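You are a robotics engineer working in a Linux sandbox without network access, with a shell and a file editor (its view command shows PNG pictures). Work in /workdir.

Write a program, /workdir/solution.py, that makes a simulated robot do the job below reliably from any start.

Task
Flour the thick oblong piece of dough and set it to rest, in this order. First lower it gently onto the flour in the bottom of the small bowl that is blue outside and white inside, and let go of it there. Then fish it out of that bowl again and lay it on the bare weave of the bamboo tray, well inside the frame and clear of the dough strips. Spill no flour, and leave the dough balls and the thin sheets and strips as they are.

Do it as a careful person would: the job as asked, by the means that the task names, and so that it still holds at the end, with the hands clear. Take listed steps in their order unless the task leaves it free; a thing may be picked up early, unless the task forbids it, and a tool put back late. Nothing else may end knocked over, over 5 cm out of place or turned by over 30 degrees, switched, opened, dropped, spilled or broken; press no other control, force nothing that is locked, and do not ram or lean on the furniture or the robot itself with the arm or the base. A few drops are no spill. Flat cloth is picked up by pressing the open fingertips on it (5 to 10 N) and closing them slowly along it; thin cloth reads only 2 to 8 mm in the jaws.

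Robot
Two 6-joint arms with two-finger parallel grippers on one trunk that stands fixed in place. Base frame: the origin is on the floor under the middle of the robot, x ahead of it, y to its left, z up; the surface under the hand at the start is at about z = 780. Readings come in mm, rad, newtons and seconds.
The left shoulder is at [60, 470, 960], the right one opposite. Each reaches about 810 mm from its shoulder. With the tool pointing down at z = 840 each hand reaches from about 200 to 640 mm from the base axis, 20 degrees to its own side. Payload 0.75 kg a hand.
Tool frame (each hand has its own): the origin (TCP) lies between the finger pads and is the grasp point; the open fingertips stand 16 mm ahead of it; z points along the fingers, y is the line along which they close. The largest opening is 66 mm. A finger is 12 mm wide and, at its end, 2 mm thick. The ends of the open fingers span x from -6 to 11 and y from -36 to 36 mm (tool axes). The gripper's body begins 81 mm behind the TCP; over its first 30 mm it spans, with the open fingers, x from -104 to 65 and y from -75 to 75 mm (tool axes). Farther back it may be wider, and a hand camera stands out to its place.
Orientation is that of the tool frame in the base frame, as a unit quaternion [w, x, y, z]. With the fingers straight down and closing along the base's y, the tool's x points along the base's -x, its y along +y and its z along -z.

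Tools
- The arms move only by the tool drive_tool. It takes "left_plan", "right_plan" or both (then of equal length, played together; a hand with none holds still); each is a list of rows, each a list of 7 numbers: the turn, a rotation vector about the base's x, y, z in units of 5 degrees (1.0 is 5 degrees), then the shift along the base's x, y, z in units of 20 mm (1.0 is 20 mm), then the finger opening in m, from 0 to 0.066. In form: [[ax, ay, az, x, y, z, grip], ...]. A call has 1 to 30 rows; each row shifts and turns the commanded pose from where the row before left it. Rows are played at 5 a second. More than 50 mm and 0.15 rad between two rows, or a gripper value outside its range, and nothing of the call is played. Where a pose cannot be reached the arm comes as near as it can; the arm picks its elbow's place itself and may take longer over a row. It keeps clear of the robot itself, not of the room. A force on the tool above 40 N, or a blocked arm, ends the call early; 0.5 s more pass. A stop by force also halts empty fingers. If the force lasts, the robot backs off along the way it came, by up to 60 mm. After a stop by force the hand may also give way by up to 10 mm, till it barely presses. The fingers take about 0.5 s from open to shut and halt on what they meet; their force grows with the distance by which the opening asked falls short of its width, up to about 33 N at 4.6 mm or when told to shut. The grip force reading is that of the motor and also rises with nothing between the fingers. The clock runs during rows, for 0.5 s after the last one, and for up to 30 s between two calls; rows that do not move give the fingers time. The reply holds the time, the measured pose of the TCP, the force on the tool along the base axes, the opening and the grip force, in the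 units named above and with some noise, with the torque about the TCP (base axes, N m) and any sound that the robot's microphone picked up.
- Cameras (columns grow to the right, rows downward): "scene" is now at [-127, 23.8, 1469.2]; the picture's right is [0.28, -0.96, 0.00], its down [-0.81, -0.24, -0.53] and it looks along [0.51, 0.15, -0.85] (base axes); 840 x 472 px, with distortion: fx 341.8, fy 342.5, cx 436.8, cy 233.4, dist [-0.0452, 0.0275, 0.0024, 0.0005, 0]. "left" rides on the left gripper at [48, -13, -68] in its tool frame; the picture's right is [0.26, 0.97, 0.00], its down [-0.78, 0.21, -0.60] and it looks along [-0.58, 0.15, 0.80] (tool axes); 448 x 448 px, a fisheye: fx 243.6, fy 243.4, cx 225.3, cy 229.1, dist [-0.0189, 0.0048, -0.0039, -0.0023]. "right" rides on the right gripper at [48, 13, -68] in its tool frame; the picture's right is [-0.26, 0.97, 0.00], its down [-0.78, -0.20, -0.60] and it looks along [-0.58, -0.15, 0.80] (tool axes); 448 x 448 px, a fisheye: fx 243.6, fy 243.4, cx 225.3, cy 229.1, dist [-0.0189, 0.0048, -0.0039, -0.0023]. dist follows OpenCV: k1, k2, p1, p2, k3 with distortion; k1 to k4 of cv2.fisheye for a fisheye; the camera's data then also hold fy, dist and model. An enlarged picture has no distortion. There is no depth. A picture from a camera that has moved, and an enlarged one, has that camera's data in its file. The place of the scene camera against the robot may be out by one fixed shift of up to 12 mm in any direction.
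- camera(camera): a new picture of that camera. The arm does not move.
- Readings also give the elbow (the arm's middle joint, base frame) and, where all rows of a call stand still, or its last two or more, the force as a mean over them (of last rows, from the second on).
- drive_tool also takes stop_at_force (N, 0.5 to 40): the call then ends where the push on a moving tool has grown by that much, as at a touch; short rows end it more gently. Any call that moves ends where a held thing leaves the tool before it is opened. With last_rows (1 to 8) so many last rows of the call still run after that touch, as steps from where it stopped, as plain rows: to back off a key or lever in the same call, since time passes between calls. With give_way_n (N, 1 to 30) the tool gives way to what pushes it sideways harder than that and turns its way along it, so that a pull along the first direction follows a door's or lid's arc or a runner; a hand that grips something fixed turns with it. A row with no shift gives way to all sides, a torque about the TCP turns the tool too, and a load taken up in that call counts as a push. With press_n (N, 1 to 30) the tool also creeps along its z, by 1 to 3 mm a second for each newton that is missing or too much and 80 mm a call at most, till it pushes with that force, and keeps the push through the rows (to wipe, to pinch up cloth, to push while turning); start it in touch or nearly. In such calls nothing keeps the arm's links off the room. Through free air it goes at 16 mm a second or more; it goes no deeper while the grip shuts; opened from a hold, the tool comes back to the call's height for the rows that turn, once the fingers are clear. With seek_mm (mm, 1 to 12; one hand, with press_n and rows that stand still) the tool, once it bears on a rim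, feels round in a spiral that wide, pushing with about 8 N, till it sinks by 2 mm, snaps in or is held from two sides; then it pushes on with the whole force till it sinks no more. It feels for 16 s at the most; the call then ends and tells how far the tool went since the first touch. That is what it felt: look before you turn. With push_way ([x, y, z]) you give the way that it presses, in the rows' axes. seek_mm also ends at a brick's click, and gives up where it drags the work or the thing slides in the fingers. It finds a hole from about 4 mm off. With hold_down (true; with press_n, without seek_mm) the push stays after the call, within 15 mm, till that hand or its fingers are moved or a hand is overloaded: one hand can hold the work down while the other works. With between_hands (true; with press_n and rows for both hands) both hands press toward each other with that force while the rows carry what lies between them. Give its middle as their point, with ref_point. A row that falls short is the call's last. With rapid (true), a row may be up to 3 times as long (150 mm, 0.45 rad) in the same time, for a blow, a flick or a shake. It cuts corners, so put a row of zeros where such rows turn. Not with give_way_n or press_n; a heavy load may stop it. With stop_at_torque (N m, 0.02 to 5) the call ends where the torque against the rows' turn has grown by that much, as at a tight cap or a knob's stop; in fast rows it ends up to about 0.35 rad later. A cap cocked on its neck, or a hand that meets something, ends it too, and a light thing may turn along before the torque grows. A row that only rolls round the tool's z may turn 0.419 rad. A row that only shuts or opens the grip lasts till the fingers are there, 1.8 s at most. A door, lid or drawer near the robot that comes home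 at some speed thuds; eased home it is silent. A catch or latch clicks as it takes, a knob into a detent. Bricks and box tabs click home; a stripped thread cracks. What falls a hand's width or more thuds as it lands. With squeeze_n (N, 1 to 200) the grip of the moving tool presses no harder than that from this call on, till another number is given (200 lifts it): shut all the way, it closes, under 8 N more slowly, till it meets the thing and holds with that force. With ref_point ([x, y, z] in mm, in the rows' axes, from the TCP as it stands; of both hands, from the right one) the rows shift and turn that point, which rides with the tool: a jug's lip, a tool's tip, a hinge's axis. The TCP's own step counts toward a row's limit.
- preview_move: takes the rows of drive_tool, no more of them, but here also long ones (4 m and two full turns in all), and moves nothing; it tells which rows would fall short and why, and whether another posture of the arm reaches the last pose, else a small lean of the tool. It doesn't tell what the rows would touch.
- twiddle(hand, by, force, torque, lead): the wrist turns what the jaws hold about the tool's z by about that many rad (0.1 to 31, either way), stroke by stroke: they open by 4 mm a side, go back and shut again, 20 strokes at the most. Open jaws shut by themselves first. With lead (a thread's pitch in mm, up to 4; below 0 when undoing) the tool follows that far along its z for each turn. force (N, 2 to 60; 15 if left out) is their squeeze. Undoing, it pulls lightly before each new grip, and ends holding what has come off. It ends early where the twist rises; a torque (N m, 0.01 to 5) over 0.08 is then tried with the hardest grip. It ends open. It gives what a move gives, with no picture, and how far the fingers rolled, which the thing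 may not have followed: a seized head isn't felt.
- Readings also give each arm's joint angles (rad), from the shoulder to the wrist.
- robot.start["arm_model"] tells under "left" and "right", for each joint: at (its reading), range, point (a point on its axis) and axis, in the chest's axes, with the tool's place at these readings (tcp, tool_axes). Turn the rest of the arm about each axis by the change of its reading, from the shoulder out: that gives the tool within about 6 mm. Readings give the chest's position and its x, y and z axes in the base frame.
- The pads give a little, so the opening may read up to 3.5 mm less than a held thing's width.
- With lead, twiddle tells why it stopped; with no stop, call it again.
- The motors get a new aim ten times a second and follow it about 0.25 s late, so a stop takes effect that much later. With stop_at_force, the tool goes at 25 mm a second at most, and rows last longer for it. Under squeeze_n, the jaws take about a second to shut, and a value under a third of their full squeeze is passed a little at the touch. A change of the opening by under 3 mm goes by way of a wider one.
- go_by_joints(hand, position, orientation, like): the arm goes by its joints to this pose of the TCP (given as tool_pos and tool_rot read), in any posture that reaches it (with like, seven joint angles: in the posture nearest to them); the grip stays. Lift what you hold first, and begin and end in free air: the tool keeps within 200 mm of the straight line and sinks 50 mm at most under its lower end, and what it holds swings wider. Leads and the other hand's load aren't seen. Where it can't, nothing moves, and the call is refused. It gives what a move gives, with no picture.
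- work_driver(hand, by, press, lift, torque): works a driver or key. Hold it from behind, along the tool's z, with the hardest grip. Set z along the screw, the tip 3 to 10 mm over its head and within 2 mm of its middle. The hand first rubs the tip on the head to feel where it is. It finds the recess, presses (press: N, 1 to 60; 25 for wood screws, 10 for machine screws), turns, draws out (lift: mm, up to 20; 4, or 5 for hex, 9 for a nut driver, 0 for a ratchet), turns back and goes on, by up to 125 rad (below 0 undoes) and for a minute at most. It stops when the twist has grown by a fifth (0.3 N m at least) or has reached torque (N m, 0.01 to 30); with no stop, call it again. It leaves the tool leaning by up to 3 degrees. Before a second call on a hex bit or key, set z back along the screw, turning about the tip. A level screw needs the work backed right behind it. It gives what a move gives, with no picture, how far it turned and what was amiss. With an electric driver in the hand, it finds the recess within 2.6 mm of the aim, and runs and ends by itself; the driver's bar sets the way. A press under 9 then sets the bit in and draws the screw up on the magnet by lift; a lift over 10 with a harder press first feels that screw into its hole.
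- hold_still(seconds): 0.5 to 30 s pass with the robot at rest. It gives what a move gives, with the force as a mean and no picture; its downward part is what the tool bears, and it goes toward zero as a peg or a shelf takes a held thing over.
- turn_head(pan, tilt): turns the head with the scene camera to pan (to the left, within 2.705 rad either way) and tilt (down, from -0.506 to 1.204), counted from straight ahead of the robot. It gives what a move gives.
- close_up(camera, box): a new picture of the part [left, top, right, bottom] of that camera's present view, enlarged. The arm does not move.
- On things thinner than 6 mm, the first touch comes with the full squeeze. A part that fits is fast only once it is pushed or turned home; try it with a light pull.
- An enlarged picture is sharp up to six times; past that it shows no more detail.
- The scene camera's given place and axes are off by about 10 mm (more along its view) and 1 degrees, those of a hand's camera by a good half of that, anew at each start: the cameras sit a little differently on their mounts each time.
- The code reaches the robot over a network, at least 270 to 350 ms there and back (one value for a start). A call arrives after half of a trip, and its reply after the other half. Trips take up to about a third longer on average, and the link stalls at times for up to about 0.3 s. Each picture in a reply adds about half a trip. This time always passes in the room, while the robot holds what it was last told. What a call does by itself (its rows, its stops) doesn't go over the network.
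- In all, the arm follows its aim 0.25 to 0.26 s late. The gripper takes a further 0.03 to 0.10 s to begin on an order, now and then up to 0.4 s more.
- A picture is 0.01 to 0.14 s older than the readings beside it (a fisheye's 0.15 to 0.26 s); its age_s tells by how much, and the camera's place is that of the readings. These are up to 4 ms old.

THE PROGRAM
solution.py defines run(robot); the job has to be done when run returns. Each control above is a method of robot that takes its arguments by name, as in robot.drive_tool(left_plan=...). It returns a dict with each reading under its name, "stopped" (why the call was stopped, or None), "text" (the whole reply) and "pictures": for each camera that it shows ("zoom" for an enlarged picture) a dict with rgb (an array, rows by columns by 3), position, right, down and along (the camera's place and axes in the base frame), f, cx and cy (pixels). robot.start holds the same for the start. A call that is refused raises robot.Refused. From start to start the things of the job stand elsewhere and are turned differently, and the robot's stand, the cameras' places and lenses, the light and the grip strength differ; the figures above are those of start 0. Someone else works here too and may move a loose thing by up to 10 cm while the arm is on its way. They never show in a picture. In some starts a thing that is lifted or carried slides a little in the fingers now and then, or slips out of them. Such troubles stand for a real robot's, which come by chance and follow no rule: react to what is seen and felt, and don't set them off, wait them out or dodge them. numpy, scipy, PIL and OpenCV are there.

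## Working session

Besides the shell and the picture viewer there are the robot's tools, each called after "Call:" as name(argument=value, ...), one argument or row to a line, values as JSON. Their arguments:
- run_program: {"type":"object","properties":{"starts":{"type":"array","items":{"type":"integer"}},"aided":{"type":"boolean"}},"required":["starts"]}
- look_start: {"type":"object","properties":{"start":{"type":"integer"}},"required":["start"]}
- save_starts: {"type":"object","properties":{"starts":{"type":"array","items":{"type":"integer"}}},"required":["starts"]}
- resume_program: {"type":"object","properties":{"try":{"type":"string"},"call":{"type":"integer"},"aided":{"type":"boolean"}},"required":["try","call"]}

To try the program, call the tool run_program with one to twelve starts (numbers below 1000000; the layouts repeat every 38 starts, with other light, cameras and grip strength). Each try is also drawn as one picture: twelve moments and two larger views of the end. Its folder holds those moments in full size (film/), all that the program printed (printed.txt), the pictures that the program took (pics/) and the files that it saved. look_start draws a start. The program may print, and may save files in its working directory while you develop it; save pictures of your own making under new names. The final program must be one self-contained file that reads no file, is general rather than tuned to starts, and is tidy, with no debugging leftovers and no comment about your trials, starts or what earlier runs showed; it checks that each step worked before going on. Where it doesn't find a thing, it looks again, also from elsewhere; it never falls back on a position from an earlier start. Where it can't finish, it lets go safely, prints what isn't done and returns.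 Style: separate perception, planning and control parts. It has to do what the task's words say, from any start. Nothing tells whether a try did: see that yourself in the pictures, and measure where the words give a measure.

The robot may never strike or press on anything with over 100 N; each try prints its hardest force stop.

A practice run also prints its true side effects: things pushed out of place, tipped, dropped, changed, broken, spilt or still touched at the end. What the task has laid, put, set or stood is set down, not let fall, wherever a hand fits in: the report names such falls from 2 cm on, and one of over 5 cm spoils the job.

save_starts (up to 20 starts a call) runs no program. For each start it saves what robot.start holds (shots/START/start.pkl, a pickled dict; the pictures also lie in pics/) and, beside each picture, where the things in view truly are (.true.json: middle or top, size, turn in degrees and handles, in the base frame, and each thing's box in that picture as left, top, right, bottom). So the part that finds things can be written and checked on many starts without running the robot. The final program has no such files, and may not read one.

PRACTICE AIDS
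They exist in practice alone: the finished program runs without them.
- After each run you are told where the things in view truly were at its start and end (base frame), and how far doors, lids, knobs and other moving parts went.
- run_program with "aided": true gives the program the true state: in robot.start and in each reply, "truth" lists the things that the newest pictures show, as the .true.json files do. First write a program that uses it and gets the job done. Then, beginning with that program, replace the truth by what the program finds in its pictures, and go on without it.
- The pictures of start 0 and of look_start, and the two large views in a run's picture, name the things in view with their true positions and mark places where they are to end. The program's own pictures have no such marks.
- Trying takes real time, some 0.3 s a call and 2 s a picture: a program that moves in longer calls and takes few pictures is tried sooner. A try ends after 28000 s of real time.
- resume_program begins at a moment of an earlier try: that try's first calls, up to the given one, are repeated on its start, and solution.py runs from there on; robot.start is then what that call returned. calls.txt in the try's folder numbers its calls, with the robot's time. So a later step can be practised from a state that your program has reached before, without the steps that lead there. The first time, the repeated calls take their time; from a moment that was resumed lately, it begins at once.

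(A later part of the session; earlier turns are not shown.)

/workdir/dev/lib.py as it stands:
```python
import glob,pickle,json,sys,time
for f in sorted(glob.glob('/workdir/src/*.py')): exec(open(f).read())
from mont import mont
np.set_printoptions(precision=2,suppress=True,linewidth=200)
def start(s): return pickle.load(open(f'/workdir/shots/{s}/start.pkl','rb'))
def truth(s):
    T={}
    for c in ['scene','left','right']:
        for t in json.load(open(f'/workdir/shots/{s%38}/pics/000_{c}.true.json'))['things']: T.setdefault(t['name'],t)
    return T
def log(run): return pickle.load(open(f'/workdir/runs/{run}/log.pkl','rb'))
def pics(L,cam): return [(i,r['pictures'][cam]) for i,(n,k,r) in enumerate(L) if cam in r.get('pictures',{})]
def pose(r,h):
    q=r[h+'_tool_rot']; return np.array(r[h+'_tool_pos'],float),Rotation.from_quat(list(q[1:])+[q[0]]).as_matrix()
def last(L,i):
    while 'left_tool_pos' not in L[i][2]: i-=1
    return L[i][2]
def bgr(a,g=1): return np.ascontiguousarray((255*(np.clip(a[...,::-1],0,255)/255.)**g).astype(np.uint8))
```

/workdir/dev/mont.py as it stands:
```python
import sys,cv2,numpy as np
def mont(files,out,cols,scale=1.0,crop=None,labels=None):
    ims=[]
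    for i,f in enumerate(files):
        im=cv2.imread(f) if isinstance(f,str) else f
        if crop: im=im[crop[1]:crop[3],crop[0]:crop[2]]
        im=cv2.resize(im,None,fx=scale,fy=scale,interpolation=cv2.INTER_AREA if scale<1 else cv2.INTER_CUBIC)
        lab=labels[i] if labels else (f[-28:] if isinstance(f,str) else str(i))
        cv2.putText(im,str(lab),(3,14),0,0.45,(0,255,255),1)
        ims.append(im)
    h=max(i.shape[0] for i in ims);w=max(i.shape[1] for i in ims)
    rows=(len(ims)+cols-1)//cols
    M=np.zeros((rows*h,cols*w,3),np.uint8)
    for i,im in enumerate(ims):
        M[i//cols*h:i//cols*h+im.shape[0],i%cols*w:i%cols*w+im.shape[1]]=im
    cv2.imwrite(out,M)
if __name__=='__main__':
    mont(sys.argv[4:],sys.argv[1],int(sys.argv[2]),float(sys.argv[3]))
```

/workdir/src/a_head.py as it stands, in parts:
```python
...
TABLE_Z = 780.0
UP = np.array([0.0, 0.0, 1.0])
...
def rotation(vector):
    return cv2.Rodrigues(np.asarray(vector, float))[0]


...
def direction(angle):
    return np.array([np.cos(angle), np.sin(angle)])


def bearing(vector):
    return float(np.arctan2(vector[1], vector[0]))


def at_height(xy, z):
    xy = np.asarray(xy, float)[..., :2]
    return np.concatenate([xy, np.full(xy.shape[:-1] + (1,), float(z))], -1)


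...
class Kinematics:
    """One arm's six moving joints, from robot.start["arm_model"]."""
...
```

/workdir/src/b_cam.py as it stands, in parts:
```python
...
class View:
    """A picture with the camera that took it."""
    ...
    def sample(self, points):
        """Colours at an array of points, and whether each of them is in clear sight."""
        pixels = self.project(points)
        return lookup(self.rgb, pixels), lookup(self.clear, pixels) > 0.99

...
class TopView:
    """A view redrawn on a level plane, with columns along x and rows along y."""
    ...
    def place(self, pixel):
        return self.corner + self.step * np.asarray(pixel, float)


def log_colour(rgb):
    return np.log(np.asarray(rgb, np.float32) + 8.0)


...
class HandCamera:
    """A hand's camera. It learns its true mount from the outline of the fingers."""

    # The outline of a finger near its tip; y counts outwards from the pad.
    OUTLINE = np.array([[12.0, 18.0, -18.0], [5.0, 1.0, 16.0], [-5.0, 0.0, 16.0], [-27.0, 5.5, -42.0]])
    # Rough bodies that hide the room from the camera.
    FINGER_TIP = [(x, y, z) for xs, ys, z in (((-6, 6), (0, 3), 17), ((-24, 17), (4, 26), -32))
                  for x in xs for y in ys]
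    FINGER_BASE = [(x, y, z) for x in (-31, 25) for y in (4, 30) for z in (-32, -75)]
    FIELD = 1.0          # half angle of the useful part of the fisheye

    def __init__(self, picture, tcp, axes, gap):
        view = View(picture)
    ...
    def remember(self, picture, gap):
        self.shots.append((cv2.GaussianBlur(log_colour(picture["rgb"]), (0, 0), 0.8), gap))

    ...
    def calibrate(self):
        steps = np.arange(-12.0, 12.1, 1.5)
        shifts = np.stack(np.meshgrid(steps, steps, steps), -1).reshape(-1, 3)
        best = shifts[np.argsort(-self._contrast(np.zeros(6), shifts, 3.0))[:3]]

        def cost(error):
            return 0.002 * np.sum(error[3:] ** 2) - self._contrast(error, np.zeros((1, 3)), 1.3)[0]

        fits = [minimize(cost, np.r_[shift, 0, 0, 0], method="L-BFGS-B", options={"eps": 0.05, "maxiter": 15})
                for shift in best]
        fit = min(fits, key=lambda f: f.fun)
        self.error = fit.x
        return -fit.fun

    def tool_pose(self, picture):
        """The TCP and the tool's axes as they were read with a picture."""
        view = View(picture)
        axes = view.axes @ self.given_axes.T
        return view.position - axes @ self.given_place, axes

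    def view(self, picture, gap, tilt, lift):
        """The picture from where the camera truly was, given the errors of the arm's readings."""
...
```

View /tmp/m.png

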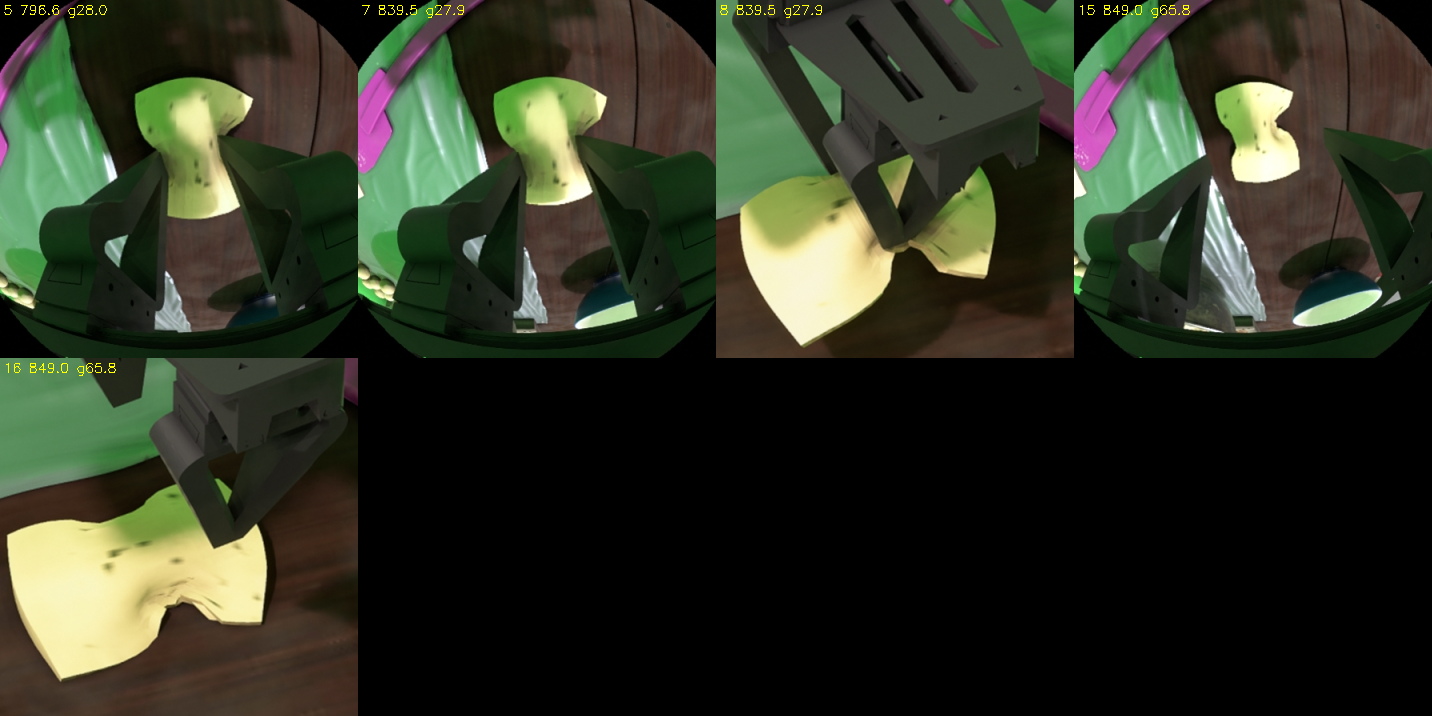

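```bash
cd /workdir && python - <<'E'
import re
p='src/b_cam.py'; s=open(p).read()
s=s.replace("[[12.0, 18.0, -18.0], [5.0, 1.0, 16.0], [-5.0, 0.0, 16.0], [-27.0, 5.5, -42.0]]","[[11.4, 17.8, -18.0], [5.4, 0.1, 16.0], [-5.4, 0.1, 16.3], [-26.6, 6.0, -42.0]]")
s=s.replace("steps = np.arange(-12.0, 12.1, 1.5)","steps = np.arange(-16.0, 16.1, 1.6)")
s=s.replace("""        shifts = np.stack(np.meshgrid(steps, steps, steps), -1).reshape(-1, 3)
""","""        shifts = np.stack(np.meshgrid(steps, steps, steps), -1).reshape(-1, 3)
        shifts = shifts[np.linalg.norm(shifts, axis=1) < 18]
""")
open(p,'w').write(s)
E
cat > src/c_bowl.py <<'E'


# ======================================================================
# Perception: the bowl
# ======================================================================

RIM_RADIUS = 73.5
RIM_Z = TABLE_Z + 68.0
FLOUR_Z = TABLE_Z + 10.0


def bowl_candidates(view, centre, half):
    """Middles of pale discs as large as the bowl's rim, the clearest first."""
    top = TopView(view, centre, np.asarray(half) + 100.0, RIM_Z, 3.0)
    pale = cv2.GaussianBlur(log_colour(top.rgb.min(-1)), (0, 0), 0.8)
    score, count = np.zeros(pale.shape), np.zeros(pale.shape)
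    for angle in np.arange(32) * np.pi / 16:
        shifts = [-np.round(direction(angle)[::-1] * (RIM_RADIUS + d) / top.step).astype(int) for d in (-11, 11)]
        inner, outer = (np.roll(pale, shift, (0, 1)) for shift in shifts)
        seen = np.roll(top.seen, shifts[0], (0, 1)) & np.roll(top.seen, shifts[1], (0, 1))
        score += seen * np.clip(inner - outer, -0.6, 0.6) / 0.6
        count += seen
    score /= np.maximum(count, 14)
    peaks = np.argwhere((score == ndimage.maximum_filter(score, 21)) & (score > 0.55))
    middles = []
    for row, column in sorted(peaks, key=lambda p: -score[tuple(p)]):
        near = np.linalg.norm(top.xy - top.xy[row, column], axis=-1) < 30
        middle = top.xy[near & (score > score[row, column] - 0.05)].mean(0)
        if all(np.linalg.norm(middle - other) > 30 for other in middles):
            middles.append(middle)
    return middles


def trace_rim(view, middle):
    """The rim's middle and points on it, or None where no such circle shows."""
    spokes = direction(np.arange(120) * np.pi / 60).T
    radius = RIM_RADIUS
    for span in (16.0, 6.0):
        radii = radius + np.arange(-span, span, 0.25)
        rgb, seen = view.sample(at_height(middle + spokes[:, None] * radii[:, None], RIM_Z))
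        fall = -ndimage.gaussian_filter1d(rgb[..., 0], 3.0, axis=1, order=1)
        fall *= ndimage.minimum_filter1d(seen, 13, axis=1)
        strength = fall.max(1)
        good = strength > max(1.0, 0.2 * np.percentile(strength, 90))
        if good.sum() < 30:
            return None
        points = (middle + spokes * radii[fall.argmax(1), None])[good]
        fit = least_squares(lambda v: np.linalg.norm(points - v[:2], axis=1) - v[2], np.r_[middle, radius],
                            loss="cauchy", f_scale=span / 8)
        middle, radius = fit.x[:2], fit.x[2]
    points = points[np.abs(fit.fun) < 2.0]
    if len(points) < 36 or abs(radius - RIM_RADIUS) > 10:
        return None
    return middle, at_height(points, RIM_Z)


def is_blue_outside(view, middle):
    angles = bearing(view.position[:2] - middle) + np.linspace(-0.7, 0.7, 20)
    spots = middle + direction(angles).T[:, None] * (RIM_RADIUS + np.arange(0.0, 14.0))[:, None]
    colour = log_colour(view.sample(at_height(spots, RIM_Z))[0])
    return np.median((colour[..., 2] - colour[..., 0]).max(1))


def find_rim(view, centre, half):
    for middle in bowl_candidates(view, centre, half):
        rim = trace_rim(view, middle)
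        if rim is not None:
            yield rim
E
cd dev && cat > t2.py <<'E'
from lib import *
for s in range(40):
    st=start(s); T=truth(s); v=View(st['pictures']['scene'])
    t=time.time(); R=list(find_rim(v,(400,0),(300,550)))
    b=np.array(T['cereal bowl']['centre'][:2])
    print(s,[(np.round(m-b).tolist(),len(p),round(float(is_blue_outside(v,m)),2)) for m,p in R],round(time.time()-t,2))
for s in (0,2,8,14,19,28):
    L=log(f'010_start{s}'); b=np.array(truth(s)['cereal bowl']['centre'][:2])
    for v in (View(L[4][2]['pictures']['scene']),View(L[8][2]['pictures']['zoom'])):
        R=list(find_rim(v,(400,0),(300,550)))
        print(s,[(np.round(m-b).tolist(),len(p),round(float(is_blue_outside(v,m)),2),np.linalg.norm(p[:,:2]-m,axis=1).mean().round(1)) for m,p in R])
E
python t2.py
```

```text
0 [([-9.0, -21.0], 120, 0.59)] 0.16
1 [([-0.0, 5.0], 120, 0.61), ([321.0, -39.0], 43, -0.28), ([248.0, 448.0], 41, -0.22)] 0.19
2 [([-4.0, 11.0], 113, 0.81)] 0.08
3 [([6.0, 15.0], 120, 0.42), ([337.0, -687.0], 41, -0.11)] 0.17
4 [([25.0, -15.0], 106, 0.74)] 0.07
5 [([9.0, 7.0], 119, 0.76), ([334.0, 119.0], 59, -0.37), ([243.0, 327.0], 36, -0.28)] 0.17
6 [([6.0, -6.0], 114, 0.95), ([274.0, -91.0], 42, -0.27), ([421.0, 139.0], 36, -0.55)] 0.09
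7 [([2.0, 4.0], 120, 0.56), ([304.0, 71.0], 60, -0.33), ([308.0, -274.0], 45, -0.06)] 0.17
8 [([-10.0, 13.0], 120, 0.33), ([321.0, -39.0], 38, -0.44)] 0.14
9 [([15.0, -15.0], 120, 0.96), ([313.0, -43.0], 37, -0.45)] 0.11
10 [([4.0, -20.0], 119, 0.9), ([263.0, 129.0], 45, -0.42)] 0.08
11 [([3.0, -9.0], 113, 1.1), ([285.0, -43.0], 60, -0.3)] 0.16
12 [([-3.0, 8.0], 120, 0.93), ([297.0, 54.0], 41, -0.27), ([146.0, 473.0], 44, -0.17)] 0.15
13 [([5.0, -30.0], 118, 0.87), ([244.0, 33.0], 46, -0.29)] 0.05
14 [([-15.0, 3.0], 119, 1.02), ([222.0, 121.0], 45, -0.22)] 0.07
15 [([4.0, 3.0], 117, 1.06)] 0.12
16 [([-5.0, 4.0], 120, 0.66), ([268.0, 133.0], 57, -0.27), ([335.0, -505.0], 40, -0.02)] 0.2
17 [([6.0, 16.0], 118, 0.71), ([318.0, 19.0], 53, -0.45)] 0.1
18 [([0.0, 11.0], 120, 0.51), ([319.0, 66.0], 64, -0.36)] 0.13
19 [([7.0, 7.0], 115, 1.11), ([223.0, 135.0], 44, -0.22), ([352.0, 466.0], 39, -0.0)] 0.09
20 [([1.0, 14.0], 115, 0.64), ([304.0, 69.0], 62, -0.45), ([245.0, 423.0], 36, -0.34)] 0.17
21 [([-7.0, 20.0], 120, 0.39), ([306.0, 111.0], 57, -0.42), ([460.0, 517.0], 46, -0.17)] 0.18
22 [([-18.0, 1.0], 120, 0.56)] 0.14
23 [([-12.0, 2.0], 120, 0.71), ([269.0, 78.0], 68, -0.32)] 0.09
24 [([3.0, -14.0], 116, 0.61), ([236.0, -93.0], 66, -0.52)] 0.05
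25 [([-3.0, -2.0], 116, 0.9), ([313.0, -719.0], 43, -0.01)] 0.13
26 [([12.0, -1.0], 109, 0.9), ([311.0, -395.0], 40, -0.3), ([255.0, -51.0], 36, -0.37)] 0.07
27 [([4.0, -19.0], 120, 0.44), ([321.0, -87.0], 60, -0.38), ([482.0, 202.0], 36, -0.36), ([428.0, 102.0], 37, -0.38)] 0.14
28 [([-14.0, 1.0], 120, 1.08), ([280.0, 107.0], 45, -0.24)] 0.17
29 [([-10.0, 21.0], 120, 0.68), ([297.0, 4.0], 54, -0.27)] 0.12
30 [([-26.0, 29.0], 118, 0.89), ([184.0, 78.0], 45, -0.31), ([122.0, 490.0], 40, -0.28), ([103.0, 299.0], 36, -0.25)] 0.15
31 [([-18.0, 5.0], 119, 0.7), ([234.0, -46.0], 56, -0.31), ([230.0, -392.0], 36, -0.14)] 0.1
32 [([-4.0, -2.0], 120, 0.66), ([316.0, -34.0], 61, -0.39), ([458.0, 260.0], 43, -0.64)] 0.13
33 [([1.0, -1.0], 119, 0.77), ([285.0, -675.0], 41, -0.0), ([239.0, -53.0], 41, -0.32)] 0.1
34 [([-7.0, 5.0], 107, 0.82), ([226.0, -21.0], 46, -0.35)] 0.12
35 [([3.0, -1.0], 117, 1.0), ([280.0, 2.0], 57, -0.37)] 0.09
36 [([15.0, -1.0], 119, 0.84), ([296.0, 41.0], 46, -0.36)] 0.08
37 [([26.0, -8.0], 119, 0.93), ([306.0, -37.0], 39, -0.36)] 0.1
38 [([1.0, -14.0], 120, 0.67), ([314.0, -69.0], 38, -0.17), ([488.0, 155.0], 37, -0.32), ([361.0, -705.0], 41, 0.06)] 0.19
39 [([-13.0, 15.0], 119, 0.62), ([305.0, -24.0], 53, -0.34), ([227.0, 391.0], 37, -0.24), ([234.0, 456.0], 36, -0.24)] 0.17
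0 [([-6.0, -21.0], 120, 0.6, np.float64(71.5)), ([298.0, -89.0], 63, -0.22, np.float64(74.7)), ([507.0, -726.0], 47, 1.03, np.float64(70.2))]
0 [([-7.0, -22.0], 120, 0.66, np.float64(71.3)), ([296.0, -90.0], 60, -0.14, np.float64(74.3)), ([216.0, 351.0], 36, -0.23, np.float64(66.3))]
2 [([-5.0, 13.0], 116, 0.62, np.float64(72.0)), ([260.0, 37.0], 64, -0.26, np.float64(74.6)), ([475.0, -595.0], 43, 0.96, np.float64(72.8)), ([407.0, 280.0], 37, -0.63, np.float64(64.7))]
2 [([-6.0, 12.0], 118, 0.81, np.float64(71.6)), ([258.0, 37.0], 63, -0.21, np.float64(74.2)), ([408.0, 280.0], 36, -0.62, np.float64(65.4))]
8 [([-6.0, 11.0], 120, 0.31, np.float64(74.2)), ([324.0, -41.0], 57, -0.45, np.float64(78.0))]
8 [([-7.0, 10.0], 120, 0.56, np.float64(73.8)), ([322.0, -43.0], 61, -0.44, np.float64(77.3))]
14 [([-11.0, 3.0], 120, 1.05, np.float64(73.0)), ([226.0, 127.0], 72, -0.17, np.float64(75.7)), ([282.0, -508.0], 44, 0.09, np.float64(69.0))]
14 [([-12.0, 2.0], 120, 1.21, np.float64(72.4)), ([225.0, 126.0], 59, -0.18, np.float64(74.8))]
19 [([7.0, 8.0], 120, 1.05, np.float64(74.3)), ([221.0, 136.0], 67, -0.16, np.float64(77.8)), ([288.0, -510.0], 40, 0.02, np.float64(68.1))]
19 [([6.0, 7.0], 120, 1.18, np.float64(73.6)), ([220.0, 135.0], 63, -0.13, np.float64(76.5)), ([367.0, 383.0], 37, -0.53, np.float64(66.2))]
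28 [([-10.0, 2.0], 120, 1.12, np.float64(72.2)), ([278.0, 101.0], 63, -0.09, np.float64(75.5)), ([155.0, 535.0], 39, -0.09, np.float64(69.1)), ([344.0, -531.0], 41, 0.16, np.float64(74.7))]
28 [([-10.0, 1.0], 120, 1.26, np.float64(71.7)), ([277.0, 100.0], 65, -0.04, np.float64(74.6)), ([126.0, 353.0], 44, -0.06, np.float64(75.4))]
```

```bash
cd /workdir/dev && cat > t3.py <<'E'
from lib import *
def mk(c,kin,p,g,e,clear=True):
    az=bearing(np.array(p['position'])-kin.shoulder)
    return c.view(p,g,rotation(UP*az)@np.radians(e[:3]),e[3])
def fast(c,kin,p,e):
    az=bearing(np.array(p['position'])-kin.shoulder)
    tcp,axes=c.tool_pose(p); tips=tcp+16*axes[:,2]+e[3]*UP; axes=rotation(rotation(UP*az)@np.radians(e[:3]))@axes
    return tips+axes@(c.given_place+c.error[:3]-[0,0,16]),axes@rotation(np.radians(c.error[3:]))@c.given_axes
def onto(c,kin,p,e,rays,z):
    o,A=fast(c,kin,p,e); r=rays@A.T; return (o+r*(z-o[2])/r[:,2:])[:,:2]
for s in (0,2,8,14,28):
    L=log(f'010_start{s}'); T=truth(s); b=np.array(T['cereal bowl']['centre'][:2]); d=np.array(T['flattened dough piece']['centre'][:2])
    for h in('right','left'):
        kin=Kinematics(L[0][2],h)
        P=pics(L,h); c=HandCamera(P[0][1],*pose(L[0][2],h),66); c.shots=[]
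        Q=(P[6:12] if h=='right' else P[1:7])
        for i,p in Q[1:]: c.remember(p,last(L,i)[h+'_finger_gap'])
        c.calibrate(); S=[]
        for i,p in Q:
            v=mk(c,kin,p,last(L,i)[h+'_finger_gap'],np.zeros(4)); r=next(find_rim(v,b,80),None)
            if r is None: print('none',i); continue
            S.append((p,(r[1]-v.position)@v.axes))
        def res(x):
            return np.concatenate([np.linalg.norm(onto(c,kin,p,x[:4],r,RIM_Z)-x[4:6],axis=1)-x[6] for p,r in S])
        f=least_squares(res,np.r_[0,0,0,0,b,73],loss='cauchy',f_scale=0.5)
        print(s,h,'rim  tilt',f.x[:3],'lift',f.x[3].round(1),'xy',f.x[4:6]-b,'r',f.x[6].round(2),'rms',f.fun.std().round(2),[len(r) for p,r in S],c.error)
        if h=='right':
            S=[]
            for i,p in P[1:6]:
                v=mk(c,kin,p,66,f.x); t=TopView(v,d,70,789,0.5); G=t.rgb[...,0]
                lab,n=ndimage.label(G>0.6*G[140,140]); m=ndimage.binary_fill_holes(lab==lab[140,140])
                k=cv2.findContours(m.astype(np.uint8),cv2.RETR_EXTERNAL,cv2.CHAIN_APPROX_NONE)[0][0][:,0]
                S.append((p,(at_height(t.place(k),789)-v.position)@v.axes))
            def feat(x):
                F=[]
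                for p,r in S:
                    M=cv2.moments((onto(c,kin,p,x,r,789)-d).astype(np.float32)); F.append([M['m10']/M['m00'],M['m01']/M['m00'],2*np.sqrt(M['m00'])])
                return np.array(F)
            print(feat(f.x).round(1).tolist())
            g=least_squares(lambda x:(feat(x)-feat(x).mean(0)).ravel(),f.x[:4],diff_step=None,jac='3-point',x_scale=1) if 0 else minimize(lambda x:np.sum((feat(x)-feat(x).mean(0))**2),f.x[:4],method='Powell')
            print('     dough tilt',g.x[:3],'lift',g.x[3].round(1),feat(g.x).round(1).tolist())
E
python t3.py
```

```text
0 right rim  tilt [-1.87 -0.21  1.08] lift 2.9 xy [ 2.86 -6.73] r 74.41 rms 0.46 [113, 96, 88, 83, 62, 68] [ 1.44 -1.68  3.11 -0.66 -0.34 -0.23]
[[-4.0, -7.4, 132.9], [-3.5, -7.5, 130.3], [-3.5, -7.9, 130.9], [-2.9, -7.9, 129.9], [-3.8, -7.5, 130.9]]
     dough tilt [-2.47  0.65  0.89] lift 4.9 [[-4.0, -10.1, 134.0], [-4.1, -9.9, 132.3], [-3.9, -10.1, 133.6], [-3.2, -9.8, 133.3], [-4.4, -10.3, 132.9]]
0 left rim  tilt [-1.75  1.96 -1.25] lift 1.6 xy [ 0.25 -9.78] r 74.27 rms 0.28 [91, 100, 91, 88, 80, 64] [ 4.82 -3.11 -0.03 -0.14 -0.02 -0.24]
2 right rim  tilt [-3.96 -0.15  6.21] lift -0.6 xy [ 0.54 -6.26] r 73.86 rms 0.23 [74, 97, 90, 82, 73, 62] [  0.17  -6.46 -11.11  -0.06   0.15  -0.49]
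[[-4.3, -4.6, 132.6], [-4.3, -3.9, 131.5], [-3.5, -4.1, 130.4], [-3.1, -3.9, 129.7], [-4.3, -3.9, 131.9]]
     dough tilt [-4.99  0.17  6.8 ] lift 3.3 [[-2.9, -6.8, 135.4], [-3.7, -7.0, 134.8], [-3.1, -7.0, 134.6], [-2.9, -6.7, 135.0], [-3.6, -7.3, 134.9]]
2 left rim  tilt [ 4.52  2.09 -0.72] lift -1.2 xy [-3.51 -6.71] r 73.53 rms 0.29 [74, 83, 73, 65, 58, 47] [-0.58 -2.7  -2.34 -0.19 -0.12 -0.35]
none 31
8 right rim  tilt [-1.33  0.13  0.11] lift -0.5 xy [ 0.52 -8.47] r 73.44 rms 0.36 [92, 95, 86, 78, 68] [-7.77  4.52  0.02  0.09  0.17 -0.04]
[[-6.3, -8.2, 130.2], [-5.1, -7.4, 128.7], [-4.5, -6.7, 127.7], [-3.7, -6.1, 126.9], [-5.3, -7.3, 128.9]]
     dough tilt [-1.57 -0.04  0.27] lift 4.9 [[-5.0, -8.8, 134.0], [-5.3, -9.0, 132.7], [-5.0, -8.7, 132.9], [-4.5, -8.6, 133.5], [-5.4, -9.0, 132.7]]
none 46
8 left rim  tilt [ 0.19 -0.58 -1.65] lift -2.5 xy [-1.07 -4.27] r 74.06 rms 0.26 [98, 98, 91, 83, 75] [-4.91  4.85 -0.03 -0.12 -0.17 -0.1 ]
14 right rim  tilt [-2.72 -0.34 -1.22] lift -1.3 xy [-1.94 -8.1 ] r 73.65 rms 0.37 [73, 94, 88, 78, 72, 39] [-5.18 -4.62  0.36 -0.62 -0.03 -0.06]
[[-7.8, -7.7, 129.7], [-6.4, -6.6, 128.3], [-6.1, -6.1, 127.6], [-5.4, -5.8, 126.4], [-6.4, -6.7, 128.4]]
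     dough tilt [-3.07 -0.35 -1.07] lift 3.6 [[-6.5, -8.8, 133.2], [-6.4, -8.7, 132.1], [-6.3, -8.4, 132.5], [-5.8, -8.5, 132.8], [-6.4, -8.8, 131.9]]
14 left rim  tilt [ 3.62 -2.45 -0.68] lift 2.4 xy [ 1.86 12.34] r 74.24 rms 0.41 [109, 92, 85, 77, 67, 63] [-0.37 -5.73 -7.36  0.07  0.15  0.02]
none 31
28 right rim  tilt [ 4.91 -3.11 -3.58] lift 4.6 xy [  6.19 -12.57] r 74.11 rms 0.32 [73, 78, 67, 64, 55] [ -4.56 -11.43   0.08   0.1    0.23  -0.17]
[[-3.9, -9.5, 132.2], [-3.4, -9.7, 130.7], [-3.4, -9.8, 129.6], [-3.0, -9.6, 128.5], [-3.4, -9.3, 130.2]]
     dough tilt [ 4.21 -2.27 -3.8 ] lift 8.7 [[-3.8, -12.2, 134.5], [-4.2, -12.6, 134.1], [-4.1, -12.3, 133.9], [-3.5, -12.1, 134.0], [-4.3, -12.5, 133.4]]
none 46
28 left rim  tilt [-0.85 -3.21 -2.37] lift -1.5 xy [5.21 5.4 ] r 73.9 rms 0.31 [81, 104, 99, 88, 87] [ 3.63  2.69  0.   -0.53  0.11 -0.24]
```

```bash
cd /workdir/dev && cat > t4.py <<'E'
from lib import *
rows=[]
for s in range(40):
    st=start(s); T=truth(s); v=View(st['pictures']['scene'])
    b=np.array(T['cereal bowl']['centre'][:2]); m=next(find_rim(v,(400,0),(300,550)))[0]; o=m-b
    d=np.array(T['flattened dough piece']['centre'][:2])+o; t=np.array(T['bamboo tray']['centre'][:2])+o
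    r=[]
    for c,h,z in ((d,12,789),(t+[-110,-80],40,789),(d+[-110,0],20,780),(d+[110,80],15,780),(m+[30,-30],10,820),(t+[-228,0],(4,80),812)):
        c=np.median(TopView(v,c,np.array(h),z,2).rgb.reshape(-1,3),0); l=log_colour(c); r+=[c[0],l[0]-l[2],l[1]-l[0]]
    rows.append(r)
R=np.array(rows)
for k,n in enumerate(('dough','weave','table','sheet','bowl','frame')):
    print(n,[np.percentile(R[:,3*k+j],[0,10,50,90,100]).round(2).tolist() for j in range(3)])
print(np.percentile(R[:,2]-R[:,5],[0,10,50,90,100]),np.percentile(R[:,0]/R[:,6],[0,10,50,90,100]),np.percentile(R[:,3]/R[:,6],[0,10,50,90,100]))
ims=[]
for s in (0,8,28):
    L=log(f'010_start{s}'); v=View(L[8][2]['pictures']['zoom']); t=TopView(v,(600,150),np.array([420,620]),789,2.5)
    l=cv2.GaussianBlur(log_colour(t.rgb),(0,0),0.8); a=l[...,0]-l[...,2]; g=l[...,1]-l[...,0]
    ims+=[bgr(t.rgb)]+[cv2.applyColorMap(np.clip(x,0,255).astype(np.uint8),cv2.COLORMAP_TURBO) for x in (128+128*(a-0.7*g),128+200*(a+g),128+300*g)]
mont(ims,'/tmp/m.png',4,0.9)
E
python t4.py
```

```text
dough [[111.45, 133.87, 206.81, 237.77, 254.88], [0.29, 0.35, 0.47, 0.57, 0.61], [-0.07, -0.05, -0.01, 0.11, 0.14]]
weave [[24.73, 31.87, 141.2, 170.98, 211.6], [0.11, 0.21, 0.64, 0.71, 0.76], [-0.34, -0.3, -0.27, 0.02, 0.16]]
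table [[24.74, 32.67, 49.84, 59.49, 80.77], [0.36, 0.47, 0.57, 0.65, 0.76], [-0.37, -0.34, -0.29, -0.2, -0.11]]
sheet [[32.14, 68.07, 80.58, 92.05, 122.63], [-0.22, -0.15, -0.06, 0.04, 0.16], [0.05, 0.36, 0.42, 0.47, 0.49]]
bowl [[130.02, 159.62, 195.94, 254.06, 255.0], [-0.04, 0.01, 0.17, 0.27, 0.32], [-0.09, -0.04, -0.02, 0.01, 0.05]]
frame [[98.76, 130.21, 150.52, 172.72, 202.37], [0.2, 0.24, 0.33, 0.46, 0.68], [-0.29, -0.18, -0.11, -0.06, -0.02]]
[-0.15 -0.05  0.25  0.39  0.41] [2.35 2.43 4.13 6.4  8.  ] [0.47 0.98 2.75 4.   5.52]
```

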